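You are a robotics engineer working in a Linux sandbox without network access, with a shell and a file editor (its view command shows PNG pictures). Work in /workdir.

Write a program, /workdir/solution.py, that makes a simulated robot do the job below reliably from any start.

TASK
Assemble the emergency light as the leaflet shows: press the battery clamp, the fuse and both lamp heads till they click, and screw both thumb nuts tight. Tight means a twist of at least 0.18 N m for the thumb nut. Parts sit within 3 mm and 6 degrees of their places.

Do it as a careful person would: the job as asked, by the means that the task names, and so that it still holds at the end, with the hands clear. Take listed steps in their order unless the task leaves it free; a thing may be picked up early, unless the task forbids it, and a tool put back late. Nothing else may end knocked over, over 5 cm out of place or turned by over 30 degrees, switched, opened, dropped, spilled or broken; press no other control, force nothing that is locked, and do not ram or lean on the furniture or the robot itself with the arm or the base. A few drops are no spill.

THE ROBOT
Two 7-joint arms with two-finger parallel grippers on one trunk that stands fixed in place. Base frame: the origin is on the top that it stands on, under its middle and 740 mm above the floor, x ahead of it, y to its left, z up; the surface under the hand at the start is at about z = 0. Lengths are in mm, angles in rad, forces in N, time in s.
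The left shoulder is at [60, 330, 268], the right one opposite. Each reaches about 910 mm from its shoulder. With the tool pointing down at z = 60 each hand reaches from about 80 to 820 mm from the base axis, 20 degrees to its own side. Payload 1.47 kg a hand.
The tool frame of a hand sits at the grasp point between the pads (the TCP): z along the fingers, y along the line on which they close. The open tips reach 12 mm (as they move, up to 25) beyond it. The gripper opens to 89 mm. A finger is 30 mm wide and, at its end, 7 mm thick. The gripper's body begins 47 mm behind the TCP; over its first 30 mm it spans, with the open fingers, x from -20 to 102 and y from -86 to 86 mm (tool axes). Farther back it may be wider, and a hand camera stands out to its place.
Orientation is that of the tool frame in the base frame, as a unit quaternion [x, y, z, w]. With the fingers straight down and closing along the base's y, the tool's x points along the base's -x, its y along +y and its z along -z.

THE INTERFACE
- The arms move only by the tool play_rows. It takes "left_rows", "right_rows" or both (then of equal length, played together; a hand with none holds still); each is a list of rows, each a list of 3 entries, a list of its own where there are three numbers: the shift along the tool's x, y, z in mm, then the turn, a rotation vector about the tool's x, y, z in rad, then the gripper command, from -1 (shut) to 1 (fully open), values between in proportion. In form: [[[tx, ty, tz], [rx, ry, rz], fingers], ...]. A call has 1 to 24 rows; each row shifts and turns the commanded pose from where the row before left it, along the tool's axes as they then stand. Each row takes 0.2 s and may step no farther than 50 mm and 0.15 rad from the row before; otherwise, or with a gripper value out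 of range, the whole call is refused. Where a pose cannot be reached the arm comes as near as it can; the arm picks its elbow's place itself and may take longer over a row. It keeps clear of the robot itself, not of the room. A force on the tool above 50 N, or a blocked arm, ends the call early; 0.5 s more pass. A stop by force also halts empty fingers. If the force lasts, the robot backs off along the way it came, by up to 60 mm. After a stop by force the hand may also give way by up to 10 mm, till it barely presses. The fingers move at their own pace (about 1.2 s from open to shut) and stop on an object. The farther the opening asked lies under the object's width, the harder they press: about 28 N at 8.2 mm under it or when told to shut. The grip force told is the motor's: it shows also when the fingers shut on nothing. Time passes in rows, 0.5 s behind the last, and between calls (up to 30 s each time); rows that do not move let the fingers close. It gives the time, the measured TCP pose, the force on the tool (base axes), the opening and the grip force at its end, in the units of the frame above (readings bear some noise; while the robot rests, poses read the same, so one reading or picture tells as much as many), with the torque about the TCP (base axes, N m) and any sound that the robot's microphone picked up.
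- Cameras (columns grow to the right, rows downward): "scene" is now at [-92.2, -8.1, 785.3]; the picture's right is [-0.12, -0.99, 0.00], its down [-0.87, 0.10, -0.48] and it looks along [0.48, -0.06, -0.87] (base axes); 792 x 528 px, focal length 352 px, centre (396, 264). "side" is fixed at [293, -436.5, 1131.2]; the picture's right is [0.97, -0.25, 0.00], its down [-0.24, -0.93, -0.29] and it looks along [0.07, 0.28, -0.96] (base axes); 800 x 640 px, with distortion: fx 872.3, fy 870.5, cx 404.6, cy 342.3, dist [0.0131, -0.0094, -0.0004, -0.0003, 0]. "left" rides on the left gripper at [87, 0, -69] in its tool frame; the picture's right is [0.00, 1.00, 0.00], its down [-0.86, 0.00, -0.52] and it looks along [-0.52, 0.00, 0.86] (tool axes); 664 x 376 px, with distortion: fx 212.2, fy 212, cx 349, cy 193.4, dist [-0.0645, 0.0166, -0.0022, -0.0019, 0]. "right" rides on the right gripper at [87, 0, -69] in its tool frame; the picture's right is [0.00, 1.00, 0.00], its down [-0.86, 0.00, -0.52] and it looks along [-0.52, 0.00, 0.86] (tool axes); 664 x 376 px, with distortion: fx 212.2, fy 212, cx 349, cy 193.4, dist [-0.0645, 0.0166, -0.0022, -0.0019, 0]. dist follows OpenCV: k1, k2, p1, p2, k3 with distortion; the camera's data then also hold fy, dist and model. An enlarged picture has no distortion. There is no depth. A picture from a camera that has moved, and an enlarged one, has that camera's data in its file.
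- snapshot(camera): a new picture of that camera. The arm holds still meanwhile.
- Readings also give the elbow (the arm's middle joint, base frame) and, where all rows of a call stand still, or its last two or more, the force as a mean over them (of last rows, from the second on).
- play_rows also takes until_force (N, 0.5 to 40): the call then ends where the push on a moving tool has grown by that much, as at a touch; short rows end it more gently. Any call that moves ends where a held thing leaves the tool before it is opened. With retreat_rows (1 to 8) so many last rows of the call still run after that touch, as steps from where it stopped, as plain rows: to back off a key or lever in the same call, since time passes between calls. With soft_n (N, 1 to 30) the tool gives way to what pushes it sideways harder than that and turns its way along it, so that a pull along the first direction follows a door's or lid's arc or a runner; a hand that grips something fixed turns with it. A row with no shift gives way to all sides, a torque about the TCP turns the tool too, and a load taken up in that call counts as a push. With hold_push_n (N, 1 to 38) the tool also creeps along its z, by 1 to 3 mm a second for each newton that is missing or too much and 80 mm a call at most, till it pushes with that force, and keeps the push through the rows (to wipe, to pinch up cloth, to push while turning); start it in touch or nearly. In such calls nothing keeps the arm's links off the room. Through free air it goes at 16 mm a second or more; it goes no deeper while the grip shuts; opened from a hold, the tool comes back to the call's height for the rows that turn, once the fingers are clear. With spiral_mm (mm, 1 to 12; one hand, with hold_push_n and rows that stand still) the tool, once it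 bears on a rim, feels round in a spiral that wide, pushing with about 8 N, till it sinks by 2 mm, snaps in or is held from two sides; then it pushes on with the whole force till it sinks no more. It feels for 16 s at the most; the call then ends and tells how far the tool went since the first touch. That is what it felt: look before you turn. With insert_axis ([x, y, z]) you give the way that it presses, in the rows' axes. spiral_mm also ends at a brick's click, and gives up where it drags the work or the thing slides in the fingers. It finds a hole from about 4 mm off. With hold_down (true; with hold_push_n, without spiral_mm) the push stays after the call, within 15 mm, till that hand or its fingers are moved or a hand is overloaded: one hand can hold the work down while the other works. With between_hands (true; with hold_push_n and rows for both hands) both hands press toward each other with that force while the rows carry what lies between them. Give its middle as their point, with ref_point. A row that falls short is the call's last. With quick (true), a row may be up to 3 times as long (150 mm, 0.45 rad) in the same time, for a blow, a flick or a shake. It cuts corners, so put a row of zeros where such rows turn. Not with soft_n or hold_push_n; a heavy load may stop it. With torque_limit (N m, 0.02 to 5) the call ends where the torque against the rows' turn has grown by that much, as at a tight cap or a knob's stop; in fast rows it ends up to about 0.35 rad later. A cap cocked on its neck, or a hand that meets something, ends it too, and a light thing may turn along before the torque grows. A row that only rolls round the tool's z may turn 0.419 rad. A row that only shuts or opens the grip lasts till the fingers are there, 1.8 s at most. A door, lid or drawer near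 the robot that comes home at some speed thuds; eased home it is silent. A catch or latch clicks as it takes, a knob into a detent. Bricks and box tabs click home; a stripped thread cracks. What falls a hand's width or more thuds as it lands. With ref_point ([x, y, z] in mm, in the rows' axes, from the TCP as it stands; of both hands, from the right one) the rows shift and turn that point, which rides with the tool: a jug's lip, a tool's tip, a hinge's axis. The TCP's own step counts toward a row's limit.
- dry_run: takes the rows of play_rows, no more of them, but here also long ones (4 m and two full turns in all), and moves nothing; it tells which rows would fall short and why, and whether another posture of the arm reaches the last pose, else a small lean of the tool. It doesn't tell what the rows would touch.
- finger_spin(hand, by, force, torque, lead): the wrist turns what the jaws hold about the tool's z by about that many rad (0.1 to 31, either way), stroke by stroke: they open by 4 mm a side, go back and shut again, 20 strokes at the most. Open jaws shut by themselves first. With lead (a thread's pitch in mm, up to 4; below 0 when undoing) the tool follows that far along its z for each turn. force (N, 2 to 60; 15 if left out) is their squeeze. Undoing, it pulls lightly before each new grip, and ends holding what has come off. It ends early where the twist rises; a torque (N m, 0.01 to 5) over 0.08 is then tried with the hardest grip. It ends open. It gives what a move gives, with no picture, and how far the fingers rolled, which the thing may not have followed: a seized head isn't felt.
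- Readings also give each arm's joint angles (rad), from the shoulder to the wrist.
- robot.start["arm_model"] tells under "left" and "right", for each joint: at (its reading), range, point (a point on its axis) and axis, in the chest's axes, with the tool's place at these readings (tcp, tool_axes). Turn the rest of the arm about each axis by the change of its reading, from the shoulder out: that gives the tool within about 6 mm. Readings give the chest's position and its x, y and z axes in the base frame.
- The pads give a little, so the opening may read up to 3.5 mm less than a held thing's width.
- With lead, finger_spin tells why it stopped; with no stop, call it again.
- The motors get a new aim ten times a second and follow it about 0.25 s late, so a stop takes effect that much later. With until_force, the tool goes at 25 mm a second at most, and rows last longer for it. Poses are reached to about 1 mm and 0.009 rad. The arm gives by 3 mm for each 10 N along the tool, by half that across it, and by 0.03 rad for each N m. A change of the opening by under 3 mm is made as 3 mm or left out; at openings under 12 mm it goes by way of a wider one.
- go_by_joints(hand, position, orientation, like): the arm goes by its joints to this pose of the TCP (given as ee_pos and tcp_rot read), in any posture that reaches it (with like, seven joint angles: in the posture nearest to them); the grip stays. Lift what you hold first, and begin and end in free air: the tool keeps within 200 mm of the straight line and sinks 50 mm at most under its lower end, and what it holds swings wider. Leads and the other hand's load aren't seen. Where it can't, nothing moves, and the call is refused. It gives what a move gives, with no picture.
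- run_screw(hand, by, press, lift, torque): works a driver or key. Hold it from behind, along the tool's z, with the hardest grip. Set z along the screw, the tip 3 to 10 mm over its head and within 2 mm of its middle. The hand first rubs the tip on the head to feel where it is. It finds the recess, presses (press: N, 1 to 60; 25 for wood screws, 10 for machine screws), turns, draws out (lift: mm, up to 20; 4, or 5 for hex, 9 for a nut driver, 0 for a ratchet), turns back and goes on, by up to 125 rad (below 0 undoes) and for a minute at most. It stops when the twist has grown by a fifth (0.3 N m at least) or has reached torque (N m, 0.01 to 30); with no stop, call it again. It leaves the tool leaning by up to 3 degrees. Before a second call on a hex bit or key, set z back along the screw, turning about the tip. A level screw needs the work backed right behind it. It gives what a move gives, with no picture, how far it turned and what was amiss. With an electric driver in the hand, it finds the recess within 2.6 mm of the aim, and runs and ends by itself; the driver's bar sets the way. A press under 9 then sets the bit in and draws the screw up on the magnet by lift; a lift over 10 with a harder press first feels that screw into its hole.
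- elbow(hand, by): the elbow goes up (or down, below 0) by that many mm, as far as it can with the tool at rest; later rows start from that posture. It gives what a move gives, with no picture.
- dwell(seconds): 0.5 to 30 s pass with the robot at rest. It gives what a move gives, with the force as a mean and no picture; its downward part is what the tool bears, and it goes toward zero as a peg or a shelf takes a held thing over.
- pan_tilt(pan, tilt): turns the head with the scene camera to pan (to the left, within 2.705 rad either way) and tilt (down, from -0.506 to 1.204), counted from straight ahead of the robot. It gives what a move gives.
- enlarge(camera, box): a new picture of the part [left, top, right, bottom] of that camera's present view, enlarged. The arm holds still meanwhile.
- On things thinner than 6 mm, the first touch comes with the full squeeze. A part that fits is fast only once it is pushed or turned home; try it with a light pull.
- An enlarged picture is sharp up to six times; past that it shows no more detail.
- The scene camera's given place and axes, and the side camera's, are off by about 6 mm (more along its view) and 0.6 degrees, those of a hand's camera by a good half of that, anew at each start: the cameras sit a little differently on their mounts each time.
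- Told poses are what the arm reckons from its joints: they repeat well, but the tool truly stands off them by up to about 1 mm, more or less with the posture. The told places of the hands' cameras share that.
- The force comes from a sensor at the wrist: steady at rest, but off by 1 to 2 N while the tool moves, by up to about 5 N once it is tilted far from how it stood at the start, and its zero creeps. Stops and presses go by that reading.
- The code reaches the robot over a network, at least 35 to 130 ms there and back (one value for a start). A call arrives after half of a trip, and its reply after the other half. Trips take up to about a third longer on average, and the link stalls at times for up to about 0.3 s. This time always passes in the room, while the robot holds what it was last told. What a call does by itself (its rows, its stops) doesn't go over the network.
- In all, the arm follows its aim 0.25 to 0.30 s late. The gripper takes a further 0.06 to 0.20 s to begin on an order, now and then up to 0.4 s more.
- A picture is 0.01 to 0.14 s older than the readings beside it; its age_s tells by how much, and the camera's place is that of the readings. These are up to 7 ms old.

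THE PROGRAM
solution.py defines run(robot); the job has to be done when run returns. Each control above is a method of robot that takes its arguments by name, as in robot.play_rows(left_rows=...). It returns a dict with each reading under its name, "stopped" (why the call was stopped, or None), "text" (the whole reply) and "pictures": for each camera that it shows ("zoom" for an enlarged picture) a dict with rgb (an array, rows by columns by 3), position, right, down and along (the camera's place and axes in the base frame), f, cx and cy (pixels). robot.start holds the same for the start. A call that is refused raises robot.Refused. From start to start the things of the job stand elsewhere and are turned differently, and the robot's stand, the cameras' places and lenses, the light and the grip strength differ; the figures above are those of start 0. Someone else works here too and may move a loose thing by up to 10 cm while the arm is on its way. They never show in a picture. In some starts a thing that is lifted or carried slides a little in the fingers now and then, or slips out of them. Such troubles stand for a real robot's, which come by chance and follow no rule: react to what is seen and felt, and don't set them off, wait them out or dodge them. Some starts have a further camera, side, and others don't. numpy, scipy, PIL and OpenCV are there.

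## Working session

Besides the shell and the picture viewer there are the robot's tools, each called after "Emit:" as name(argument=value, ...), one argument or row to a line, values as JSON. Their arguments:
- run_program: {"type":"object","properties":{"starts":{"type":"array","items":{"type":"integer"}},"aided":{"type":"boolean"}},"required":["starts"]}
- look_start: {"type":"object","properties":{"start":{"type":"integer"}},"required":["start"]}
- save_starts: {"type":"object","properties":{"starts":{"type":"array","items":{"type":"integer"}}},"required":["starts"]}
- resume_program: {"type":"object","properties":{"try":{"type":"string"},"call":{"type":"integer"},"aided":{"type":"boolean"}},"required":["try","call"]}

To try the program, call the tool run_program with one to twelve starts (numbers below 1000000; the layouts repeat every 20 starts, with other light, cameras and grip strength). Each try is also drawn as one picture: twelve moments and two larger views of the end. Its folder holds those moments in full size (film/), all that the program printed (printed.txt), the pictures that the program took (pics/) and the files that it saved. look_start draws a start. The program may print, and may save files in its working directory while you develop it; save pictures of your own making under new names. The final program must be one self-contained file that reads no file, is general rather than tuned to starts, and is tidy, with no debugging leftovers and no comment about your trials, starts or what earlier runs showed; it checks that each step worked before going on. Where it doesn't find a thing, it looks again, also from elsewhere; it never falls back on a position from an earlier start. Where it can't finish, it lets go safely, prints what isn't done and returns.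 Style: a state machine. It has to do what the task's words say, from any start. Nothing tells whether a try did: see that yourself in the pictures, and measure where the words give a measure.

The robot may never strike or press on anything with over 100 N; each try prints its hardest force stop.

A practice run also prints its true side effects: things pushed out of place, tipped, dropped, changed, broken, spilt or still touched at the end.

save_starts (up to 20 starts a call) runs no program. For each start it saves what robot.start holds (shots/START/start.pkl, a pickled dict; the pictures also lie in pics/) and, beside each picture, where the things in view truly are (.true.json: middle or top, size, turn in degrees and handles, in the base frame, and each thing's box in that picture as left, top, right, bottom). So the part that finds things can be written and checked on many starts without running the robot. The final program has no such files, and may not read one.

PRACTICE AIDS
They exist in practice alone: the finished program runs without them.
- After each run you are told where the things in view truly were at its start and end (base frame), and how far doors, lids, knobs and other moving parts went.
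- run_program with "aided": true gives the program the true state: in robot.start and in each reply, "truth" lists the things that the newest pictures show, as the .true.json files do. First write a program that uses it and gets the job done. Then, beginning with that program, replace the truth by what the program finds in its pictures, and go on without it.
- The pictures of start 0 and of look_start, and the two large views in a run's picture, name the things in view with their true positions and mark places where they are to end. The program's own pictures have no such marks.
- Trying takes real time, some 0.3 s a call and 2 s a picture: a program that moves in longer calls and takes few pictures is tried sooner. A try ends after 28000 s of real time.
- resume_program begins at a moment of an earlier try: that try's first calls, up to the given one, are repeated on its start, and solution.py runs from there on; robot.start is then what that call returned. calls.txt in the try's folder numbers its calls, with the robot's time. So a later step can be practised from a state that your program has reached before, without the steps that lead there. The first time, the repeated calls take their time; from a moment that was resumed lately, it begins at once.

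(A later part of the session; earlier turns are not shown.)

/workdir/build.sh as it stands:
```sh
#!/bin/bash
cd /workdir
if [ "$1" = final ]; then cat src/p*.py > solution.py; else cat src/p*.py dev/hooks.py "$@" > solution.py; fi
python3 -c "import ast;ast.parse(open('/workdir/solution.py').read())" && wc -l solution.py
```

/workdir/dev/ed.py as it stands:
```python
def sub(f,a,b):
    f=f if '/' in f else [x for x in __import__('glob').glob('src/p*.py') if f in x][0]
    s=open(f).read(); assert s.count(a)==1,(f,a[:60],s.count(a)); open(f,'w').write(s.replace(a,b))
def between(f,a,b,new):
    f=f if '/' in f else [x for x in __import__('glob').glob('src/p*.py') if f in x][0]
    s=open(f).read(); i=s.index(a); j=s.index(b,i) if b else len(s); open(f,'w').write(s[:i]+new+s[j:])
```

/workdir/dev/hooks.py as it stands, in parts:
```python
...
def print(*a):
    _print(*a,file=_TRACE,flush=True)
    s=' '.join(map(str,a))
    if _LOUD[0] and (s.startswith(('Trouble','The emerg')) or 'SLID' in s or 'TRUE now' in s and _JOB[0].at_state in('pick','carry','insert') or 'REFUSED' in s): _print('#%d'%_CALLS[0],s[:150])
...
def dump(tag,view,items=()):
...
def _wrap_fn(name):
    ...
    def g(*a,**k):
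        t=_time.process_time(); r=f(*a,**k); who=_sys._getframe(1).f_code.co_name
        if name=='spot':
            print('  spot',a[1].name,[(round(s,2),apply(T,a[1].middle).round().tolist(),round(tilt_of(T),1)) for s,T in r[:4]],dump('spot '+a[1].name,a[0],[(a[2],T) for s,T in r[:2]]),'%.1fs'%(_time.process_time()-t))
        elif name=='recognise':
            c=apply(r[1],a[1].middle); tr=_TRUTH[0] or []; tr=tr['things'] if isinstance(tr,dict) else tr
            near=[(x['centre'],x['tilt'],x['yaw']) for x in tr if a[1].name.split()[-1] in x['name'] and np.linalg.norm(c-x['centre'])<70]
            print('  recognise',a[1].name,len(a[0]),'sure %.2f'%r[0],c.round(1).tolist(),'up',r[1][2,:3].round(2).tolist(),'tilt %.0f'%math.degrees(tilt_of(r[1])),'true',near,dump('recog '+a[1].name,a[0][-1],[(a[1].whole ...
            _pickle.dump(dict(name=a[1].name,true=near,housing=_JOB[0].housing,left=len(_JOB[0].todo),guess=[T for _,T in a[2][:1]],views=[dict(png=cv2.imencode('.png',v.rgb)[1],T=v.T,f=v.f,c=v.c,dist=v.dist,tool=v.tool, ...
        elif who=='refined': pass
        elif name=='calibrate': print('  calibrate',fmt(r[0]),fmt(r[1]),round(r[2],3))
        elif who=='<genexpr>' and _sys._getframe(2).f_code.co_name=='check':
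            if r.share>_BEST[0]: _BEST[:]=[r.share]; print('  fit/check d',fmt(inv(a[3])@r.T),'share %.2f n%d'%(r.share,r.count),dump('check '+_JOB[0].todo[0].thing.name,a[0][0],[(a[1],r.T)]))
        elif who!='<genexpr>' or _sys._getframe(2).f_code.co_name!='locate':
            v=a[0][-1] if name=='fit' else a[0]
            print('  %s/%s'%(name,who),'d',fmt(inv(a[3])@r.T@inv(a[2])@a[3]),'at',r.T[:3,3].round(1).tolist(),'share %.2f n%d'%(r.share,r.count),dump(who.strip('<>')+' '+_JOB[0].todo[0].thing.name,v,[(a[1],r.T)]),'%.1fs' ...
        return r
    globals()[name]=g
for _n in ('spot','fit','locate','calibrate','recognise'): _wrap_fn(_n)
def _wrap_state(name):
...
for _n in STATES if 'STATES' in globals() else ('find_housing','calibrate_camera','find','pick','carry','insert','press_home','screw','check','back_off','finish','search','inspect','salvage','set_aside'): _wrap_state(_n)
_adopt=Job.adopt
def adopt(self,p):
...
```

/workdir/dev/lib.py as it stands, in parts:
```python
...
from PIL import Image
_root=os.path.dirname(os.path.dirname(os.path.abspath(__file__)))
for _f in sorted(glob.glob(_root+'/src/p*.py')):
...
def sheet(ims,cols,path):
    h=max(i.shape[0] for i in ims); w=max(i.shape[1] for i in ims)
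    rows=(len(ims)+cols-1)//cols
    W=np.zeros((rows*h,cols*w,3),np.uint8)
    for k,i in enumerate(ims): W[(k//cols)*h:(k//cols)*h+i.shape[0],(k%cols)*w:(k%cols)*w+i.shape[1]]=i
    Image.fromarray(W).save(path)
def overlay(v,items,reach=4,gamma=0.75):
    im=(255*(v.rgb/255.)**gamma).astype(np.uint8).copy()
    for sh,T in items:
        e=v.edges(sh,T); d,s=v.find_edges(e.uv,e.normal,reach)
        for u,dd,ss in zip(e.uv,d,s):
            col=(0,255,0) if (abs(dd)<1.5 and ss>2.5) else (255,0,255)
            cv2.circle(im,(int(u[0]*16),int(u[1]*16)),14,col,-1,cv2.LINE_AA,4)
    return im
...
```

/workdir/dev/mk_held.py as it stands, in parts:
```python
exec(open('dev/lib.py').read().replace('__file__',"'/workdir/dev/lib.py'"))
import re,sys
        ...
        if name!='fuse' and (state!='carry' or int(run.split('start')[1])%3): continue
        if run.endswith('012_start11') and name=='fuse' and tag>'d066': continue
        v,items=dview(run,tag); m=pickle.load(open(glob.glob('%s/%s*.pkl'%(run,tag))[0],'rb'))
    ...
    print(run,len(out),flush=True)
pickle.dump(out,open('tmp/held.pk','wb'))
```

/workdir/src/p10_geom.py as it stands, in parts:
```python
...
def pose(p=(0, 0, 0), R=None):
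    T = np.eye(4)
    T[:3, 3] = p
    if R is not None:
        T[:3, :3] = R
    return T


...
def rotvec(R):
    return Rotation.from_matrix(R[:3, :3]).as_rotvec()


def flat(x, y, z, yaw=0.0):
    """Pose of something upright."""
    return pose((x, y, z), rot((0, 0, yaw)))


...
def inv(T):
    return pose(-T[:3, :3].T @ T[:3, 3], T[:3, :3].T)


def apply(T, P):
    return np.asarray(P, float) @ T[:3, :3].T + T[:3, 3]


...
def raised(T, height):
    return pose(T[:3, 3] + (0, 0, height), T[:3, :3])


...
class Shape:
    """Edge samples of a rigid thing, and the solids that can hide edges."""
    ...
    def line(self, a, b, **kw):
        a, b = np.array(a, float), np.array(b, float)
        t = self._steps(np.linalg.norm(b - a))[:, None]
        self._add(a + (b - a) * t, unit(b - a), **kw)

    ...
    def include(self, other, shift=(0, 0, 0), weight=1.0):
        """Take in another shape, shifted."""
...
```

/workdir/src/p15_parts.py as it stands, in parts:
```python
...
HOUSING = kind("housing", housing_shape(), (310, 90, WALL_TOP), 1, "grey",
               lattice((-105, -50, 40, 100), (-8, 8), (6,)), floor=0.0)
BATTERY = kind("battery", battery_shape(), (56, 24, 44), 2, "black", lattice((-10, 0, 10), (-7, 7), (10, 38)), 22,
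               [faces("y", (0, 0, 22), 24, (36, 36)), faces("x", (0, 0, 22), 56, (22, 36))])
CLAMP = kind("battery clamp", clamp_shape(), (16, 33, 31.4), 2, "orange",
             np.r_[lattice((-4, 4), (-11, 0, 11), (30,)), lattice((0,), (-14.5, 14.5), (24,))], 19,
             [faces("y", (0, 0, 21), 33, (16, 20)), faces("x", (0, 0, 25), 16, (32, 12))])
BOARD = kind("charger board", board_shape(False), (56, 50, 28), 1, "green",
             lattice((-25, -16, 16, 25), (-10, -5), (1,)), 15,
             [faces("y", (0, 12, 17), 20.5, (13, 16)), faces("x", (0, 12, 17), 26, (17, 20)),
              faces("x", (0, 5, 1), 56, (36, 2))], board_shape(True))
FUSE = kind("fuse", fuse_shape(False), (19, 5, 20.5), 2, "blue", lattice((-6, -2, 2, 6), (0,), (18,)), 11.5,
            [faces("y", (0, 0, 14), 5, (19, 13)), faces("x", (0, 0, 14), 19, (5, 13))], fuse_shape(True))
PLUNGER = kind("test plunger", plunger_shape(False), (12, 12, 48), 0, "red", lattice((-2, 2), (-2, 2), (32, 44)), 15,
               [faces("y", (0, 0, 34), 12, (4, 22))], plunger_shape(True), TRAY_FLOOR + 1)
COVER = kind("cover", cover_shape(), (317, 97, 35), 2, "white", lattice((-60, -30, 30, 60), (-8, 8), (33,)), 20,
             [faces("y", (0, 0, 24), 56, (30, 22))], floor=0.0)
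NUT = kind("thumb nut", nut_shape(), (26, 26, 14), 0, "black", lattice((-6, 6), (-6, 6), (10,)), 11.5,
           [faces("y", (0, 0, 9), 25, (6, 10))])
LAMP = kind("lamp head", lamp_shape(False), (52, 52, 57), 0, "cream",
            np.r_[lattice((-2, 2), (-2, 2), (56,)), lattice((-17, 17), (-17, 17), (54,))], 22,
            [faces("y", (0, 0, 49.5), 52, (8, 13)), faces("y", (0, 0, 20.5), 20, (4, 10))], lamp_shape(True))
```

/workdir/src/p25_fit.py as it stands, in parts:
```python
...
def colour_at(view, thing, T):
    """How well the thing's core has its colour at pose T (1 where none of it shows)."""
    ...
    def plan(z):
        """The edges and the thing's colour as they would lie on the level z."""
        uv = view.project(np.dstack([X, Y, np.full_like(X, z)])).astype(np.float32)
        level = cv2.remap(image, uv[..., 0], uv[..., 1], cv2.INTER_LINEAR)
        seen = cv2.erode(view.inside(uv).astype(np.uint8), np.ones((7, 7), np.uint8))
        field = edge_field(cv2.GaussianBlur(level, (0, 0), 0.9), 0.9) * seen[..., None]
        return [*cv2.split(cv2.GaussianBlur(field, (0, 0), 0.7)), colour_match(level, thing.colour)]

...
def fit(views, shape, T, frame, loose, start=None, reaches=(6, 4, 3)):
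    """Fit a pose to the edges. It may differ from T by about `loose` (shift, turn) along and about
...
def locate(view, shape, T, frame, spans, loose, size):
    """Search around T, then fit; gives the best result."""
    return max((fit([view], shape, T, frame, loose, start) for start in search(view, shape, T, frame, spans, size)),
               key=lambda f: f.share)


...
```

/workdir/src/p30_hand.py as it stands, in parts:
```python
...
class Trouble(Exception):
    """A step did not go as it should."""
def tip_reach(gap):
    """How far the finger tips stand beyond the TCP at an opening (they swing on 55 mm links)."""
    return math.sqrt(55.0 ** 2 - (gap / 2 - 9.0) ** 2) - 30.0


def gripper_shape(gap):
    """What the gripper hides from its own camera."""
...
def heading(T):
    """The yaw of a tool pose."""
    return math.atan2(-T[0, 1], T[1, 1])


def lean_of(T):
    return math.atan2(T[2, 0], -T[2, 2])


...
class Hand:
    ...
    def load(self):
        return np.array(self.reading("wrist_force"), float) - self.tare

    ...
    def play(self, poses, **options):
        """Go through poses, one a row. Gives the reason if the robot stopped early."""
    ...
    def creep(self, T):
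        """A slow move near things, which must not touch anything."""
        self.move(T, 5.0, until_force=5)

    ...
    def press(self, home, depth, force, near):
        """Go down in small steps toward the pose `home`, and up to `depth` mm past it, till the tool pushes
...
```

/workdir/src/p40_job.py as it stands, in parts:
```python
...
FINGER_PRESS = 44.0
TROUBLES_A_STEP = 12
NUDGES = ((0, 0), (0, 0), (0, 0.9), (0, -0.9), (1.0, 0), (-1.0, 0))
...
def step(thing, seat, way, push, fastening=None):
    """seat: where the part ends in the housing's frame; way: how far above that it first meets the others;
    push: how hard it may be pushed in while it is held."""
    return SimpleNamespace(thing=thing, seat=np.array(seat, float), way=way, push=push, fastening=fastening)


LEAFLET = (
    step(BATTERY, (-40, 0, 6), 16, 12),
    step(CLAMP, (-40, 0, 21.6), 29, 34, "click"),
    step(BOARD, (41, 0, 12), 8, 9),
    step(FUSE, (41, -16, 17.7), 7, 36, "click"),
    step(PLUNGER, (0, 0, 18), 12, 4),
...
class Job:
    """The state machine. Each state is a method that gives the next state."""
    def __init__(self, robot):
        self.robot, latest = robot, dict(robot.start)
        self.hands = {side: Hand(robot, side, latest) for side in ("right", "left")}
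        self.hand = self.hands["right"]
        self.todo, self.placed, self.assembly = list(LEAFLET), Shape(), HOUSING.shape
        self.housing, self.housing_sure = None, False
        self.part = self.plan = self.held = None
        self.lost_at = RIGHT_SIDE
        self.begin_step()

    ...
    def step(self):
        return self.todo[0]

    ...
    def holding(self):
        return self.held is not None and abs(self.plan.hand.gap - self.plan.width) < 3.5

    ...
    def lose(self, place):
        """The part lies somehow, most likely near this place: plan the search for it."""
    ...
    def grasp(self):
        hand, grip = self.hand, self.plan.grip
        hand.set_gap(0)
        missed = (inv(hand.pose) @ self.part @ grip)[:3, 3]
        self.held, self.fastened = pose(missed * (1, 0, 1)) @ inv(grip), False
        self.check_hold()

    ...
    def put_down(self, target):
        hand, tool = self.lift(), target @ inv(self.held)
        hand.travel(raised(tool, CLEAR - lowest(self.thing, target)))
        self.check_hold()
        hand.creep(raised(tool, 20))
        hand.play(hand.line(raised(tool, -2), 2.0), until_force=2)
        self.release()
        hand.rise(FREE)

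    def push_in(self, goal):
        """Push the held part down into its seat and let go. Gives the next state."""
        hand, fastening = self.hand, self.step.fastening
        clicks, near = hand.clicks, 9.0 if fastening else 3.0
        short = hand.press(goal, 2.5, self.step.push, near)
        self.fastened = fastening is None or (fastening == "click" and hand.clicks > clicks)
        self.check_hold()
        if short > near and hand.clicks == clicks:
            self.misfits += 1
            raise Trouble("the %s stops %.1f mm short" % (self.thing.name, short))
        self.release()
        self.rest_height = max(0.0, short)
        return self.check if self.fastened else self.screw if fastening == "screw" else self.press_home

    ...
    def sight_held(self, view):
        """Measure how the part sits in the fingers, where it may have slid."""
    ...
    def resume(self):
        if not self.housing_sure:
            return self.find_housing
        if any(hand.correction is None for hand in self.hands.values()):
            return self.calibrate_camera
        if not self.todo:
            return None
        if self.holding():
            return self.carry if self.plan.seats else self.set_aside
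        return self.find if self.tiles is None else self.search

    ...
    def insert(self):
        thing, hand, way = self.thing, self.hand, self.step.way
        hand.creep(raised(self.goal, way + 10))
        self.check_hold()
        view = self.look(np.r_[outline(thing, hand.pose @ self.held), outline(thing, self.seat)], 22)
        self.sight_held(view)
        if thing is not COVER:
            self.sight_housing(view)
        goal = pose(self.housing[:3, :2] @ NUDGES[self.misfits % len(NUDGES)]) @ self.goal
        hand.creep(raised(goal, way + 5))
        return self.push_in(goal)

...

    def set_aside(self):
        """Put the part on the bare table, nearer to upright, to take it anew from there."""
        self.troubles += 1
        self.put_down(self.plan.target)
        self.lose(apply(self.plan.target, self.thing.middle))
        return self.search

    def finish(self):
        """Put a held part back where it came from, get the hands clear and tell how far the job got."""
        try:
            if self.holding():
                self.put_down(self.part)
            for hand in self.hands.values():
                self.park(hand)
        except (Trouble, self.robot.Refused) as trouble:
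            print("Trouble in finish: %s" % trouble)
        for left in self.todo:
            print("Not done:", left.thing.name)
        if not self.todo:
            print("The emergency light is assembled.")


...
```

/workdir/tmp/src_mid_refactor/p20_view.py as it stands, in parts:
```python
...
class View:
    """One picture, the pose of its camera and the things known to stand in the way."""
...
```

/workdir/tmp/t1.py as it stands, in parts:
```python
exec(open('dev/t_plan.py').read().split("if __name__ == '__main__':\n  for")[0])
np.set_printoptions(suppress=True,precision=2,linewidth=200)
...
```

```bash
cd /workdir && python3 - <<'E'
import sys; sys.path.insert(0,'dev')
from ed import *
between('job','    def sight_held(self, view):','    def sight_housing','''    def sight_held(self, view):
        """Measure how the part sits in the fingers. Most likely it is as it was, or has slid downward."""
        thing, T = self.thing, view.tool @ self.held
        view.blockers = view.blockers[:1] + [(self.assembly, self.housing)]
        pads = flat(*apply(view.tool, (0, 0, tip_reach(self.plan.width) - 8)), heading(view.tool))

        def merit(found):
            return found.share * min(1.0, 0.4 + colour_at(view, thing, found.T))

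        found = fit([view], thing.whole, T, pads, (0.5, 0.5, 1.0, 0.01, 0.02, 0.01))
        slid = max((fit([view], thing.whole, raised(T, -drop), pads, (0.5, 0.5, 1.5, 0.01, 0.02, 0.01))
                    for drop in np.arange(1, 15, 0.7)), key=merit)
        found = slid if merit(slid) > merit(found) + 0.1 else found
        if merit(found) < 0.45:
            turned = locate(view, thing.whole, raised(T, -3), pads, (5, 0, 11, 0, min(0.3, 30 / thing.size), 0),
                            (3, 0.5, 10, 0.01, 0.3, 0.01), max(thing.box))
            found = turned if merit(turned) > merit(found) + 0.15 else found
        if merit(found) > 0.4:
            self.held = inv(view.tool) @ found.T
        view.blockers[1] = (thing.whole, view.tool @ self.held)
        return found, merit(found)

''')
E
cat > dev/t_held.py <<'E'
exec(open('dev/lib.py').read().replace('__file__',"'/workdir/dev/lib.py'"))
import sys,time
K={k.name:k for k in (BATTERY,CLAMP,BOARD,FUSE,PLUNGER,COVER,NUT,LAMP)}
def mk(d):
    v=View(dict(rgb=cv2.imdecode(d['png'],1),position=(0,0,0),right=(1,0,0),down=(0,1,0),along=(0,0,1),f=1,cx=0,cy=0)); v.T,v.f,v.c,v.dist,v.tool=d['T'],d['f'],d['c'],d['dist'],d['tool']; return v
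def jobfor(d):
    j=Job.__new__(Job); j.todo=list(LEAFLET); j.placed=Shape(); j.assembly=HOUSING.shape; j.housing=d['housing']
    while len(j.todo)>d['left']:
        j.placed.include(j.thing.shape,j.step.seat); j.assembly=Shape().include(HOUSING.shape).include(j.placed,weight=.5); j.todo.pop(0)
    j.plan=SimpleNamespace(width=j.thing.grips[0].width); return j
if __name__=='__main__':
  for d in pickle.load(open('tmp/held.pk','rb')):
    if len(sys.argv)>1 and d['name'] not in sys.argv[1:]: continue
    j=jobfor(d); v=mk(d); true=d['part']; out=[]; t0=time.time()
    if d['run'].endswith('012_start11') and d['name']=='fuse': true=raised(d['tool']@d['held'],-3.3)
    for up in (0,2.3,5,9):
        j.held=inv(v.tool)@raised(true,up); v.blockers=[(gripper_shape(d['gap']),v.tool),None]
        f,m=j.sight_held(v); e=inv(true)@v.tool@j.held
        out.append('%.2f/%.2f z%.1f x%.1f r%.2f'%(f.share,m,e[2,3],np.hypot(*e[:2,3]),np.linalg.norm(rotvec(e))))
    print(d['run'][5:],d['name'][:7],d['state'][:3],'lean%.1f'%lean_of(v.tool),' | '.join(out),'%.1fs'%((time.time()-t0)/4))
E
python3 dev/t_held.py
```

```text
009_start0 battery car lean0.0 0.79/0.79 z0.0 x0.0 r0.00 | 0.80/0.80 z-0.1 x0.1 r0.00 | 0.79/0.79 z-0.1 x0.1 r0.00 | 0.79/0.79 z-0.0 x0.0 r0.00 0.5s
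009_start0 battery car lean0.0 0.95/0.95 z-0.1 x0.1 r0.01 | 0.95/0.95 z-0.0 x0.1 r0.00 | 0.95/0.95 z-0.2 x0.2 r0.01 | 0.95/0.95 z-0.2 x0.2 r0.01 0.4s
009_start0 charger car lean-0.0 0.86/0.86 z-0.0 x0.2 r0.00 | 0.85/0.85 z0.2 x0.1 r0.01 | 0.86/0.86 z-0.3 x0.3 r0.00 | 0.86/0.86 z-0.2 x0.3 r0.00 0.8s
009_start0 fuse car lean0.6 0.92/0.92 z0.2 x0.0 r0.00 | 0.91/0.91 z1.8 x0.2 r0.00 | 0.93/0.93 z1.6 x0.2 r0.00 | 0.93/0.93 z0.5 x0.1 r0.00 0.6s
009_start0 fuse ins lean0.6 0.80/0.80 z0.2 x0.1 r0.00 | 0.98/0.98 z2.0 x0.3 r0.00 | 0.98/0.98 z0.8 x0.1 r0.00 | 0.98/0.98 z0.7 x0.1 r0.00 0.6s
009_start10 fuse car lean-0.0 0.98/0.98 z-0.0 x0.3 r0.00 | 0.98/0.98 z0.1 x0.3 r0.00 | 0.98/0.98 z0.1 x0.3 r0.00 | 0.98/0.98 z0.0 x0.3 r0.00 0.4s
009_start10 fuse ins lean-0.0 0.97/0.97 z0.0 x0.1 r0.00 | 0.97/0.97 z0.2 x0.2 r0.00 | 0.97/0.97 z0.2 x0.2 r0.00 | 0.97/0.97 z0.1 x0.2 r0.00 0.3s
009_start12 battery car lean0.0 0.88/0.88 z-0.0 x0.1 r0.00 | 0.89/0.89 z0.0 x0.1 r0.00 | 0.89/0.89 z-0.2 x0.2 r0.00 | 0.88/0.88 z-0.0 x0.1 r0.00 0.4s
009_start12 battery car lean-0.0 0.89/0.89 z-0.1 x0.2 r0.00 | 0.91/0.91 z-0.1 x0.2 r0.00 | 0.90/0.90 z-0.1 x0.1 r0.00 | 0.91/0.91 z-0.1 x0.1 r0.00 0.4s
009_start12 charger car lean0.0 0.87/0.87 z-0.0 x0.2 r0.00 | 0.86/0.86 z0.5 x0.2 r0.00 | 0.88/0.88 z-0.2 x0.2 r0.00 | 0.88/0.88 z-0.1 x0.2 r0.00 0.7s
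009_start13 fuse car lean0.0 0.79/0.79 z-0.0 x0.0 r0.00 | 0.79/0.79 z2.3 x0.0 r0.00 | 0.79/0.79 z5.0 x0.0 r0.00 | 0.79/0.79 z9.0 x0.0 r0.00 1.3s
009_start13 fuse ins lean0.0 0.86/0.86 z0.0 x0.0 r0.00 | 0.86/0.86 z-0.2 x0.1 r0.00 | 0.86/0.86 z-0.2 x0.1 r0.00 | 0.86/0.86 z-0.2 x0.1 r0.00 0.8s
009_start14 fuse car lean0.3 0.90/0.90 z-0.0 x0.0 r0.00 | 0.91/0.91 z0.1 x0.1 r0.00 | 0.91/0.91 z0.1 x0.1 r0.00 | 0.91/0.91 z0.0 x0.1 r0.00 0.7s
009_start14 fuse ins lean0.3 0.93/0.93 z-0.0 x0.0 r0.00 | 0.94/0.94 z-0.2 x0.1 r0.00 | 0.94/0.94 z-0.3 x0.1 r0.00 | 0.94/0.94 z-0.3 x0.1 r0.00 0.5s
009_start15 battery car lean-0.0 0.77/0.77 z0.0 x0.0 r0.00 | 0.77/0.77 z-0.1 x0.0 r0.00 | 0.77/0.77 z-0.0 x0.0 r0.00 | 0.77/0.77 z-0.0 x0.0 r0.00 0.4s
009_start15 battery car lean0.0 0.95/0.95 z-0.0 x0.0 r0.00 | 0.95/0.95 z-0.2 x0.1 r0.00 | 0.95/0.95 z-0.1 x0.1 r0.00 | 0.95/0.95 z-0.1 x0.1 r0.00 0.7s
009_start15 charger car lean-0.0 0.84/0.84 z-0.1 x0.2 r0.00 | 0.81/0.81 z0.6 x0.4 r0.00 | 0.84/0.84 z0.2 x0.1 r0.00 | 0.84/0.84 z-0.1 x0.2 r0.00 0.6s
009_start16 fuse car lean0.5 0.91/0.91 z-0.1 x0.0 r0.00 | 0.91/0.91 z-0.4 x0.1 r0.00 | 0.91/0.91 z-0.5 x0.1 r0.00 | 0.91/0.91 z-0.1 x0.0 r0.00 0.3s
009_start16 fuse ins lean0.5 0.95/0.95 z-0.2 x0.0 r0.00 | 0.92/0.92 z-0.5 x0.1 r0.00 | 0.93/0.93 z0.3 x0.1 r0.00 | 0.95/0.95 z-0.1 x0.0 r0.00 0.3s
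009_start17 fuse car lean0.3 0.90/0.90 z-0.1 x0.0 r0.00 | 0.90/0.90 z-0.1 x0.0 r0.00 | 0.90/0.90 z-0.1 x0.1 r0.00 | 0.90/0.90 z-0.2 x0.1 r0.00 0.3s
009_start17 fuse ins lean0.3 0.93/0.93 z0.0 x0.0 r0.00 | 0.93/0.93 z-0.0 x0.0 r0.00 | 0.94/0.94 z0.2 x0.1 r0.00 | 0.93/0.93 z-0.1 x0.0 r0.00 0.3s
009_start18 battery car lean-0.0 0.82/0.82 z0.1 x0.2 r0.00 | 0.82/0.82 z0.2 x0.3 r0.00 | 0.82/0.82 z0.2 x0.2 r0.00 | 0.82/0.82 z0.2 x0.3 r0.00 0.4s
009_start18 battery car lean-0.0 0.99/0.99 z0.0 x0.0 r0.00 | 0.99/0.99 z-0.0 x0.0 r0.01 | 0.99/0.99 z-0.1 x0.1 r0.00 | 0.99/0.99 z-0.1 x0.0 r0.01 0.3s
009_start18 charger car lean0.0 0.88/0.88 z0.0 x0.0 r0.00 | 0.89/0.89 z0.3 x0.2 r0.00 | 0.89/0.89 z0.2 x0.1 r0.00 | 0.89/0.89 z0.2 x0.1 r0.00 1.0s
009_start18 fuse car lean-0.0 0.92/0.92 z-0.0 x0.0 r0.00 | 0.92/0.92 z2.3 x0.0 r0.00 | 0.79/0.79 z5.0 x0.0 r0.00 | 0.92/0.92 z9.0 x0.0 r0.00 0.7s
009_start18 fuse ins lean-0.0 0.93/0.93 z0.1 x0.0 r0.00 | 0.93/0.93 z0.2 x0.1 r0.00 | 0.94/0.94 z0.0 x0.0 r0.00 | 0.94/0.94 z0.1 x0.1 r0.00 0.4s
009_start18 test pl car lean-0.0 0.69/0.69 z0.0 x0.0 r0.00 | 0.69/0.69 z-0.1 x0.1 r0.00 | 0.69/0.69 z0.1 x0.0 r0.00 | 0.69/0.69 z0.0 x0.0 r0.00 0.4s
009_start18 cover car lean0.0 0.93/0.93 z0.1 x0.0 r0.00 | 0.89/0.89 z0.8 x0.3 r0.01 | 0.94/0.94 z-0.2 x0.1 r0.00 | 0.94/0.94 z-0.1 x0.1 r0.00 0.9s
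009_start18 thumb n car lean0.0 0.99/0.99 z-0.1 x0.0 r0.00 | 0.99/0.99 z-0.1 x0.1 r0.00 | 0.99/0.99 z-0.1 x0.1 r0.00 | 0.99/0.99 z-0.2 x0.2 r0.00 0.7s
009_start18 thumb n car lean0.0 0.93/0.93 z0.1 x0.1 r0.00 | 0.93/0.93 z0.3 x0.3 r0.00 | 0.93/0.93 z0.3 x0.3 r0.00 | 0.93/0.93 z0.3 x0.2 r0.00 0.8s
009_start18 lamp he car lean-0.0 0.86/0.86 z-0.0 x0.1 r0.00 | 0.86/0.86 z-0.1 x0.1 r0.00 | 0.86/0.86 z-0.0 x0.1 r0.00 | 0.86/0.86 z-0.1 x0.2 r0.00 0.6s
009_start18 lamp he car lean-0.0 0.87/0.87 z0.1 x0.3 r0.00 | 0.87/0.87 z0.1 x0.2 r0.00 | 0.87/0.87 z0.1 x0.2 r0.00 | 0.87/0.87 z0.1 x0.2 r0.00 1.0s
009_start19 fuse car lean0.0 0.82/0.82 z-0.0 x0.0 r0.00 | 0.82/0.82 z-0.1 x0.1 r0.00 | 0.82/0.82 z-0.1 x0.1 r0.00 | 0.83/0.83 z-0.2 x0.1 r0.00 0.5s
009_start19 fuse ins lean0.0 0.93/0.93 z-0.0 x0.0 r0.00 | 0.93/0.93 z-0.0 x0.0 r0.00 | 0.93/0.93 z-0.0 x0.0 r0.00 | 0.93/0.93 z-0.1 x0.1 r0.00 0.4s
012_start0 battery car lean0.0 0.77/0.77 z-0.1 x0.1 r0.00 | 0.78/0.78 z-0.2 x0.2 r0.00 | 0.78/0.78 z-0.2 x0.2 r0.00 | 0.80/0.80 z-0.4 x0.3 r0.00 0.4s
012_start0 battery car lean-0.0 0.80/0.80 z-0.0 x0.1 r0.00 | 0.81/0.81 z-0.1 x0.1 r0.00 | 0.81/0.81 z-0.1 x0.1 r0.00 | 0.84/0.84 z-0.1 x0.1 r0.00 0.4s
012_start0 charger car lean-0.0 0.87/0.87 z-0.2 x0.2 r0.00 | 0.81/0.81 z0.5 x0.4 r0.01 | 0.87/0.87 z-0.1 x0.1 r0.00 | 0.87/0.87 z-0.3 x0.2 r0.00 0.8s
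012_start0 fuse car lean0.6 0.59/0.59 z0.2 x0.1 r0.00 | 0.92/0.92 z1.8 x0.2 r0.00 | 0.83/0.83 z1.6 x0.2 r0.00 | 0.96/0.96 z2.3 x0.3 r0.00 0.7s
012_start0 fuse ins lean0.6 0.70/0.70 z0.2 x0.0 r0.00 | 0.91/0.91 z2.1 x0.3 r0.00 | 0.91/0.91 z2.6 x0.3 r0.00 | 0.93/0.93 z1.6 x0.2 r0.00 0.5s
012_start0 test pl car lean0.0 0.65/0.65 z0.1 x0.1 r0.00 | 0.66/0.66 z0.0 x0.1 r0.00 | 0.66/0.66 z0.0 x0.1 r0.00 | 0.65/0.65 z-0.1 x0.1 r0.00 0.7s
012_start0 cover car lean0.0 0.94/0.94 z0.0 x0.0 r0.00 | 0.87/0.87 z0.8 x0.3 r0.01 | 0.94/0.94 z0.2 x0.1 r0.00 | 0.94/0.94 z-0.0 x0.0 r0.00 0.8s
012_start0 thumb n car lean0.0 0.99/0.99 z-0.1 x0.0 r0.00 | 0.99/0.99 z0.0 x0.1 r0.00 | 0.99/0.99 z0.0 x0.1 r0.00 | 0.99/0.99 z0.0 x0.0 r0.00 0.5s
012_start0 thumb n car lean0.5 0.89/0.89 z0.2 x0.1 r0.00 | 0.87/0.87 z1.7 x0.4 r0.00 | 0.89/0.89 z0.1 x0.1 r0.00 | 0.90/0.90 z-0.1 x0.0 r0.00 0.8s
012_start0 lamp he car lean-0.0 0.86/0.86 z-0.0 x0.0 r0.00 | 0.86/0.86 z0.0 x0.0 r0.00 | 0.86/0.86 z0.0 x0.0 r0.00 | 0.86/0.86 z-0.1 x0.1 r0.00 0.6s
012_start0 lamp he car lean0.0 0.88/0.88 z0.0 x0.0 r0.00 | 0.87/0.87 z0.1 x0.1 r0.00 | 0.87/0.87 z0.0 x0.1 r0.00 | 0.87/0.87 z0.0 x0.0 r0.00 0.6s
012_start11 fuse car lean0.0 0.97/0.97 z0.0 x0.3 r0.00 | 0.96/0.96 z-0.1 x0.3 r0.00 | 0.97/0.97 z-0.1 x0.3 r0.00 | 0.97/0.97 z-0.0 x0.3 r0.00 0.3s
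012_start12 battery car lean-0.0 0.86/0.86 z-0.0 x0.1 r0.00 | 0.86/0.86 z-0.0 x0.1 r0.00 | 0.87/0.87 z-0.1 x0.2 r0.00 | 0.86/0.86 z-0.1 x0.2 r0.00 0.4s
012_start12 battery car lean0.0 0.96/0.96 z-0.1 x0.1 r0.00 | 0.96/0.96 z-0.1 x0.1 r0.00 | 0.96/0.96 z-0.2 x0.2 r0.00 | 0.96/0.96 z-0.1 x0.1 r0.00 0.3s
012_start12 charger car lean0.0 0.88/0.88 z-0.0 x0.0 r0.00 | 0.88/0.88 z0.7 x0.5 r0.01 | 0.89/0.89 z-0.1 x0.1 r0.00 | 0.90/0.90 z-0.1 x0.1 r0.00 0.6s
012_start12 fuse car lean0.6 0.92/0.92 z0.1 x0.0 r0.00 | 0.92/0.92 z-0.7 x0.1 r0.00 | 0.92/0.92 z-0.8 x0.1 r0.00 | 0.92/0.92 z-0.5 x0.1 r0.00 0.3s
012_start12 fuse ins lean0.6 0.98/0.98 z-6.3 x0.6 r0.01 | 0.98/0.98 z-6.2 x0.6 r0.01 | 0.98/0.98 z-6.3 x0.6 r0.01 | 0.97/0.97 z-4.7 x0.5 r0.01 0.3s
012_start12 test pl car lean-0.0 0.68/0.68 z-0.1 x0.1 r0.00 | 0.68/0.68 z-0.2 x0.2 r0.00 | 0.68/0.68 z-0.1 x0.1 r0.00 | 0.68/0.68 z0.0 x0.1 r0.00 0.3s
012_start12 cover car lean0.0 0.95/0.95 z-0.0 x0.0 r0.00 | 0.96/0.96 z0.3 x0.1 r0.00 | 0.96/0.96 z0.1 x0.0 r0.00 | 0.96/0.96 z0.2 x0.1 r0.00 0.5s
012_start12 thumb n car lean-0.0 0.99/0.99 z-0.1 x0.0 r0.00 | 0.99/0.99 z0.0 x0.0 r0.00 | 1.00/1.00 z-0.2 x0.2 r0.00 | 1.00/1.00 z-0.2 x0.2 r0.00 0.4s
012_start12 thumb n car lean0.3 0.92/0.92 z0.1 x0.1 r0.00 | 0.92/0.92 z0.3 x0.1 r0.00 | 0.92/0.92 z0.3 x0.1 r0.00 | 0.92/0.92 z0.2 x0.1 r0.00 0.4s
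012_start12 lamp he car lean0.0 0.84/0.84 z-0.1 x0.2 r0.00 | 0.85/0.85 z-0.0 x0.1 r0.00 | 0.85/0.85 z-0.0 x0.1 r0.00 | 0.84/0.84 z-0.0 x0.1 r0.00 0.5s
012_start12 lamp he car lean0.0 0.85/0.85 z-0.0 x0.1 r0.00 | 0.85/0.85 z-0.1 x0.1 r0.00 | 0.85/0.85 z-0.1 x0.1 r0.00 | 0.85/0.85 z-0.1 x0.1 r0.00 0.6s
012_start15 battery car lean-0.0 0.77/0.77 z-0.0 x0.0 r0.00 | 0.78/0.78 z-0.2 x0.1 r0.00 | 0.77/0.77 z-0.1 x0.1 r0.00 | 0.77/0.77 z-0.1 x0.1 r0.00 0.4s
012_start15 battery car lean0.0 0.98/0.98 z-0.0 x0.0 r0.01 | 0.98/0.98 z-0.1 x0.0 r0.00 | 0.98/0.98 z-0.1 x0.1 r0.00 | 0.98/0.98 z-0.1 x0.1 r0.00 0.7s
012_start15 charger car lean0.0 0.83/0.83 z0.1 x0.0 r0.00 | 0.73/0.73 z1.1 x0.7 r0.01 | 0.83/0.83 z0.2 x0.1 r0.00 | 0.83/0.83 z0.2 x0.1 r0.00 0.6s
012_start15 fuse car lean-0.0 0.99/0.99 z0.0 x0.0 r0.00 | 0.99/0.99 z0.1 x0.1 r0.00 | 0.99/0.99 z0.1 x0.1 r0.00 | 0.99/0.99 z0.0 x0.1 r0.00 0.4s
012_start15 fuse ins lean-0.0 0.97/0.97 z0.0 x0.0 r0.00 | 0.98/0.98 z0.2 x0.2 r0.00 | 0.98/0.98 z0.2 x0.2 r0.00 | 0.98/0.98 z0.2 x0.1 r0.00 0.5s
012_start15 test pl car lean-0.0 0.65/0.65 z-0.0 x0.1 r0.00 | 0.65/0.65 z0.1 x0.0 r0.00 | 0.65/0.65 z0.1 x0.0 r0.00 | 0.65/0.65 z-0.1 x0.1 r0.00 0.4s
012_start15 cover car lean-0.0 0.95/0.95 z-0.0 x0.0 r0.00 | 0.93/0.93 z0.2 x0.0 r0.00 | 0.95/0.95 z-0.0 x0.0 r0.00 | 0.95/0.95 z-0.0 x0.0 r0.00 0.6s
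012_start15 thumb n car lean0.3 0.98/0.98 z0.1 x0.1 r0.00 | 0.89/0.89 z1.2 x0.4 r0.00 | 0.98/0.98 z-0.1 x0.0 r0.00 | 0.98/0.98 z0.1 x0.1 r0.00 0.5s
012_start15 thumb n car lean0.3 0.93/0.93 z0.1 x0.1 r0.00 | 0.93/0.93 z0.1 x0.1 r0.00 | 0.93/0.93 z0.1 x0.1 r0.00 | 0.93/0.93 z0.0 x0.1 r0.00 0.5s
012_start15 lamp he car lean-0.0 0.92/0.92 z0.0 x0.0 r0.00 | 0.92/0.92 z0.0 x0.0 r0.00 | 0.92/0.92 z-0.0 x0.1 r0.00 | 0.93/0.93 z0.0 x0.0 r0.00 0.8s
012_start15 lamp he car lean-0.0 0.90/0.90 z-0.0 x0.1 r0.00 | 0.91/0.91 z-0.1 x0.1 r0.00 | 0.90/0.90 z-0.0 x0.1 r0.00 | 0.90/0.90 z-0.0 x0.1 r0.00 1.0s
```

```bash
cd /workdir && cat > tmp/t2.py <<'E'
exec(open('dev/t_held.py').read().split("if __name__")[0])
ims=[]
for d in pickle.load(open('tmp/held.pk','rb')):
    if d['name']=='fuse' and d['state']=='carry' and d['run'][5:] in('009_start13','009_start18','012_start0'):
        v=mk(d); v.blockers=[(gripper_shape(d['gap']),v.tool)]
        ims.append(overlay(v,[(FUSE.whole,d['part'])])); ims.append(overlay(v,[(FUSE.whole,raised(d['part'],5))]))
        print(d['gap'],(inv(v.tool)@d['part'])[:3,3])
sheet(ims,2,'tmp/s.png')
E
python3 tmp/t2.py
```

```text
5.2 [-0.24171749  0.05938457 34.2781318 ]
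5.1 [-0.18306326 -0.39219019 34.41632779]
5.2 [-13.85701068   0.1254811   34.85006771]
```

View /workdir/tmp/s.png

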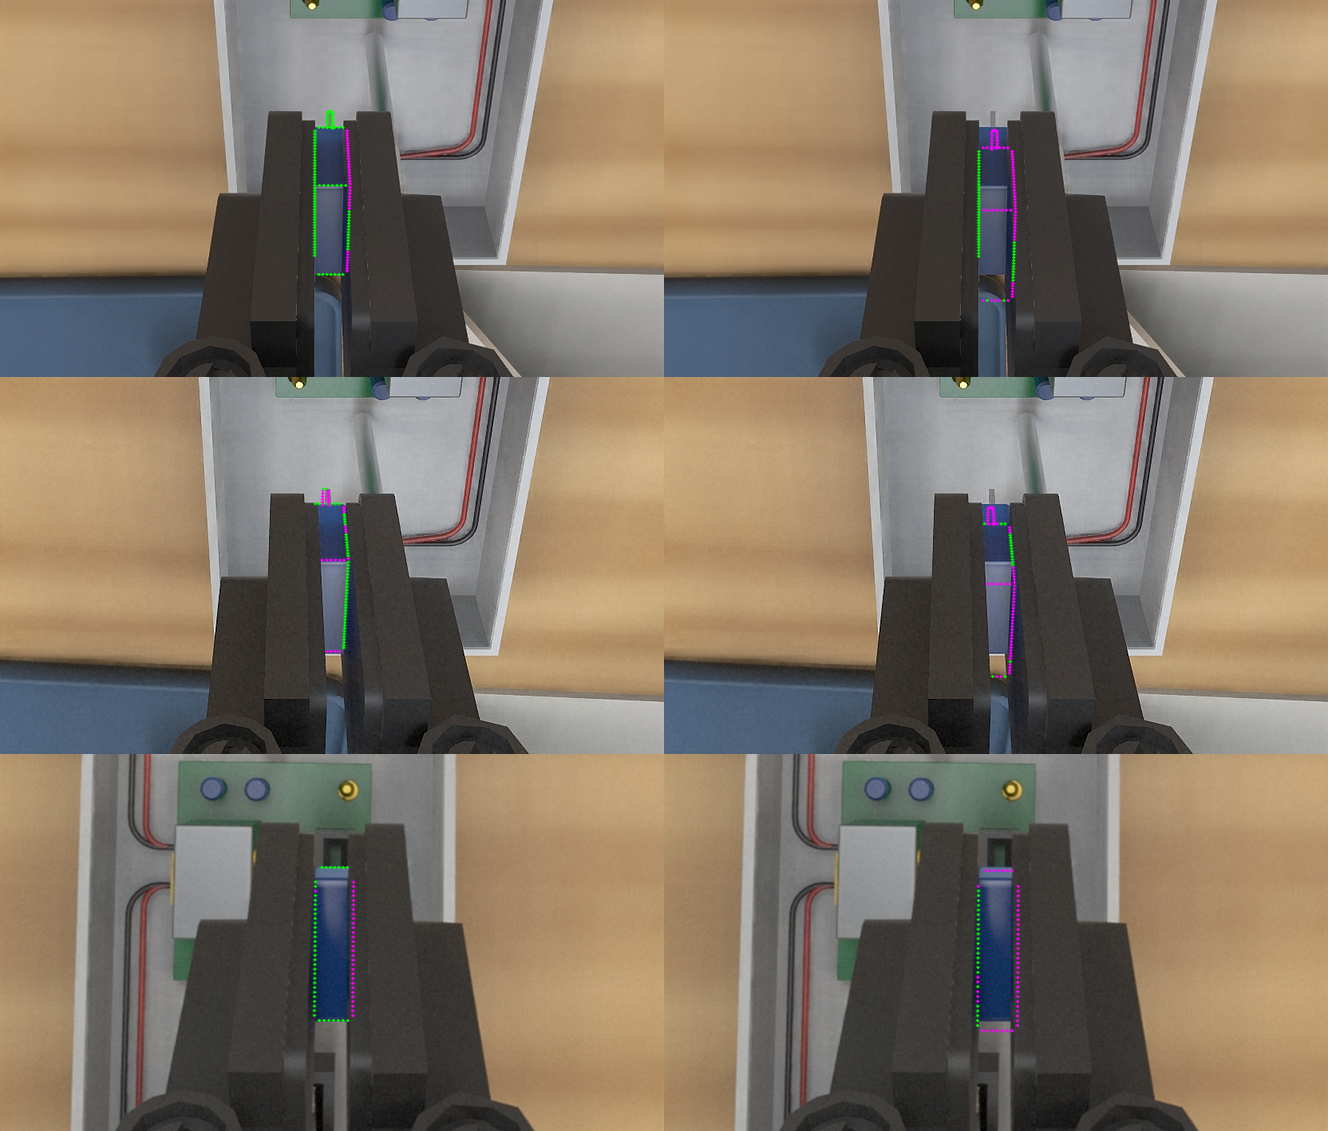

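```bash
cd /workdir && python3 - <<'E'
import sys; sys.path.insert(0,'dev')
from ed import *
between('job','    def sight_held(self, view):','    def sight_housing','''    def sight_held(self, view):
        """Measure how the part sits in the fingers. Most likely it is as it was, or has slid downward."""
        thing, T = self.thing, view.tool @ self.held
        view.blockers = view.blockers[:1] + [(self.assembly, self.housing)]
        pads = flat(*apply(view.tool, (0, 0, tip_reach(self.plan.width) - 8)), heading(view.tool))
        found, *slid = (fit([view], thing.whole, raised(T, -drop), pads, (0.5, 0.5, 1.0, 0.01, 0.02, 0.01))
                        for drop in np.arange(0, 15, 0.7))
        slid = max(slid, key=lambda f: f.share)
        found = slid if slid.share > found.share + 0.1 else found
        if found.share < 0.55:
            turned = locate(view, thing.whole, raised(T, -3), pads, (5, 0, 11, 0, min(0.3, 30 / thing.size), 0),
                            (3, 0.5, 10, 0.01, 0.3, 0.01), max(thing.box))
            if turned.share > found.share + 0.15 and colour_at(view, thing, turned.T) > 0.7:
                found = turned
        if found.share > 0.45:
            self.held = inv(view.tool) @ found.T
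        view.blockers[1] = (thing.whole, view.tool @ self.held)
        return found, 0

''')
E
python3 dev/t_held.py fuse | sed 's|/0.00||g'
```

```text
009_start0 fuse car lean0.6 0.92 z0.2 x0.0 r0.00 | 0.91 z1.8 x0.2 r0.00 | 0.93 z-0.2 x0.0 r0.00 | 0.93 z1.5 x0.2 r0.00 0.3s
009_start0 fuse ins lean0.6 0.80 z0.2 x0.1 r0.00 | 0.98 z2.0 x0.3 r0.00 | 0.98 z0.9 x0.1 r0.00 | 0.98 z0.8 x0.1 r0.00 0.3s
009_start10 fuse car lean-0.0 0.98 z-0.0 x0.3 r0.00 | 0.98 z0.0 x0.3 r0.00 | 0.98 z0.2 x0.3 r0.00 | 0.98 z0.1 x0.3 r0.00 0.3s
009_start10 fuse ins lean-0.0 0.97 z0.0 x0.1 r0.00 | 0.97 z0.2 x0.2 r0.00 | 0.97 z0.2 x0.2 r0.00 | 0.97 z0.4 x0.3 r0.00 0.3s
009_start13 fuse car lean0.0 0.79 z0.1 x0.1 r0.00 | 0.80 z-0.2 x0.2 r0.00 | 0.80 z-0.3 x0.2 r0.00 | 0.80 z-0.1 x0.1 r0.00 0.4s
009_start13 fuse ins lean0.0 0.86 z0.0 x0.0 r0.00 | 0.86 z-0.4 x0.2 r0.00 | 0.86 z-0.5 x0.2 r0.00 | 0.86 z-0.6 x0.3 r0.00 0.4s
009_start14 fuse car lean0.3 0.90 z-0.0 x0.0 r0.00 | 0.91 z0.1 x0.1 r0.00 | 0.91 z0.0 x0.1 r0.00 | 0.91 z0.2 x0.2 r0.00 0.6s
009_start14 fuse ins lean0.3 0.93 z-0.0 x0.0 r0.00 | 0.94 z-0.2 x0.1 r0.00 | 0.93 z-0.3 x0.1 r0.00 | 0.94 z-0.1 x0.0 r0.00 0.3s
009_start16 fuse car lean0.5 0.91 z-0.1 x0.0 r0.00 | 0.91 z-0.6 x0.1 r0.00 | 0.91 z-0.1 x0.0 r0.00 | 0.91 z-1.4 x0.4 r0.01 0.4s
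009_start16 fuse ins lean0.5 0.95 z-0.2 x0.0 r0.00 | 0.94 z0.1 x0.0 r0.00 | 0.94 z-0.0 x0.0 r0.00 | 0.94 z-0.3 x0.0 r0.00 0.3s
009_start17 fuse car lean0.3 0.90 z-0.1 x0.0 r0.00 | 0.91 z0.4 x0.2 r0.00 | 0.90 z-0.0 x0.0 r0.00 | 0.90 z-0.1 x0.0 r0.00 0.3s
009_start17 fuse ins lean0.3 0.93 z0.0 x0.0 r0.00 | 0.93 z0.1 x0.1 r0.00 | 0.94 z0.1 x0.1 r0.00 | 0.93 z-0.1 x0.0 r0.00 0.3s
009_start18 fuse car lean-0.0 0.92 z0.1 x0.0 r0.00 | 0.92 z0.1 x0.1 r0.00 | 0.92 z0.1 x0.1 r0.00 | 0.92 z0.3 x0.2 r0.00 0.4s
009_start18 fuse ins lean-0.0 0.93 z0.1 x0.0 r0.00 | 0.94 z-0.1 x0.1 r0.00 | 0.95 z-0.1 x0.1 r0.00 | 0.94 z0.0 x0.0 r0.00 0.3s
009_start19 fuse car lean0.0 0.82 z-0.0 x0.0 r0.00 | 0.83 z-0.3 x0.3 r0.00 | 0.83 z-0.2 x0.1 r0.00 | 0.83 z-0.2 x0.2 r0.00 0.4s
009_start19 fuse ins lean0.0 0.93 z-0.0 x0.0 r0.00 | 0.93 z0.0 x0.0 r0.00 | 0.93 z0.0 x0.0 r0.00 | 0.93 z-0.0 x0.0 r0.00 0.4s
012_start0 fuse car lean0.6 0.70 z-4.1 x0.4 r0.01 | 0.92 z1.8 x0.2 r0.00 | 0.87 z1.7 x0.2 r0.00 | 0.84 z2.6 x0.3 r0.00 0.3s
012_start0 fuse ins lean0.6 0.70 z0.2 x0.0 r0.00 | 0.91 z2.1 x0.3 r0.00 | 0.91 z2.6 x0.3 r0.00 | 0.92 z3.1 x0.4 r0.00 0.4s
012_start11 fuse car lean0.0 0.97 z0.0 x0.3 r0.00 | 0.97 z0.1 x0.3 r0.00 | 0.98 z0.0 x0.3 r0.00 | 0.98 z-0.0 x0.3 r0.00 0.5s
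012_start12 fuse car lean0.6 0.92 z0.1 x0.0 r0.00 | 0.92 z-0.8 x0.1 r0.00 | 0.92 z-1.0 x0.1 r0.00 | 0.92 z-0.5 x0.1 r0.00 0.2s
012_start12 fuse ins lean0.6 0.98 z-6.2 x0.6 r0.01 | 0.97 z-4.5 x0.5 r0.01 | 0.97 z-4.5 x0.5 r0.01 | 0.97 z-5.5 x0.6 r0.01 0.2s
012_start15 fuse car lean-0.0 0.99 z0.0 x0.0 r0.00 | 0.99 z-0.2 x0.2 r0.00 | 0.99 z0.0 x0.0 r0.00 | 0.99 z0.1 x0.1 r0.01 0.3s
012_start15 fuse ins lean-0.0 0.97 z0.0 x0.0 r0.00 | 0.98 z0.3 x0.2 r0.00 | 0.98 z0.4 x0.3 r0.00 | 0.98 z0.2 x0.2 r0.00 0.3s
```

```bash
cd /workdir && python3 - <<'E'
import sys; sys.path.insert(0,'dev')
from ed import *
sub('job','''        view.blockers[1] = (thing.whole, view.tool @ self.held)
        return found, 0
''','''        view.blockers[1] = (thing.whole, view.tool @ self.held)
''')
sub('job','''        hand.creep(raised(tool, 20))
        hand.play(hand.line(raised(tool, -2), 2.0), until_force=2)
''','''        if not hand.play(hand.line(raised(tool, 20), 5.0), until_force=4):
            hand.play(hand.line(raised(tool, -2), 2.0), until_force=2)
''')
sub('job','''        short = hand.press(goal, 2.5, self.step.push, near)''','''        short = hand.press(goal, 5.0 if fastening == "click" else 2.5, self.step.push, near)''')
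sub('job','''            self.misfits += 1
            raise Trouble("the %s stops''','''            raise Trouble("the %s stops''')
sub('job','''            return self.carry if self.plan.seats else self.set_aside
''','''            return self.carry if self.plan.seats and self.misfits < len(NUDGES) else self.set_aside
''')
sub('job','''NUDGES[self.misfits % len(NUDGES)]''','''NUDGES[self.misfits]''')
sub('job','''        hand = self.hand
        if not self.holding():
            fell,''','''        hand = self.hand
        if self.holding():
            self.misfits += 1
        else:
            fell,''')
sub('job','''        self.held, self.fastened = pose(missed * (1, 0, 1)) @ inv(grip), False
''','''        self.held, self.fastened, self.misfits = pose(missed * (1, 0, 1)) @ inv(grip), False, 0
''')
between('job','    def set_aside','    def finish','''    def set_aside(self):
        """Put the part down to take it anew: nearer to upright than it was, or back where it came from."""
        target = self.part if self.plan.seats else self.plan.target
        self.troubles += 1
        self.put_down(target)
        self.lose(apply(target, self.thing.middle))
        return self.search

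''')
sub('job','TROUBLES_A_STEP = 12','TROUBLES_A_STEP = 16')
sub('dev/hooks.py',"elif who=='refined': pass","elif who=='refined' or who=='<genexpr>' and _sys._getframe(2).f_code.co_name=='sight_held': pass")
s=open('dev/hooks.py').read().replace('''_adopt=Job.adopt''','''_sight_held=Job.sight_held
def sight_held(self,view):
    old=self.held; _sight_held(self,view); T=view.tool@self.held; b=view.blockers.pop(1)
    r=_fit([view],self.thing.whole,T,T,(0,)*6,reaches=())
    print('  held moved',(T[:3,3]-(view.tool@old)[:3,3]).round(1).tolist(),'turn %.2f'%np.linalg.norm(rotvec(inv(old)@self.held)),'share %.2f'%r.share,dump('held '+self.thing.name,view,[(self.thing.whole,T)]))
    view.blockers.insert(1,b)
Job.sight_held=sight_held
_adopt=Job.adopt''').replace("for _n in ('spot','fit'","_fit=fit\nfor _n in ('spot','fit'")
open('dev/hooks.py','w').write(s)
E
./build.sh dev/dropexp.py
```

```text
1875 solution.py
```

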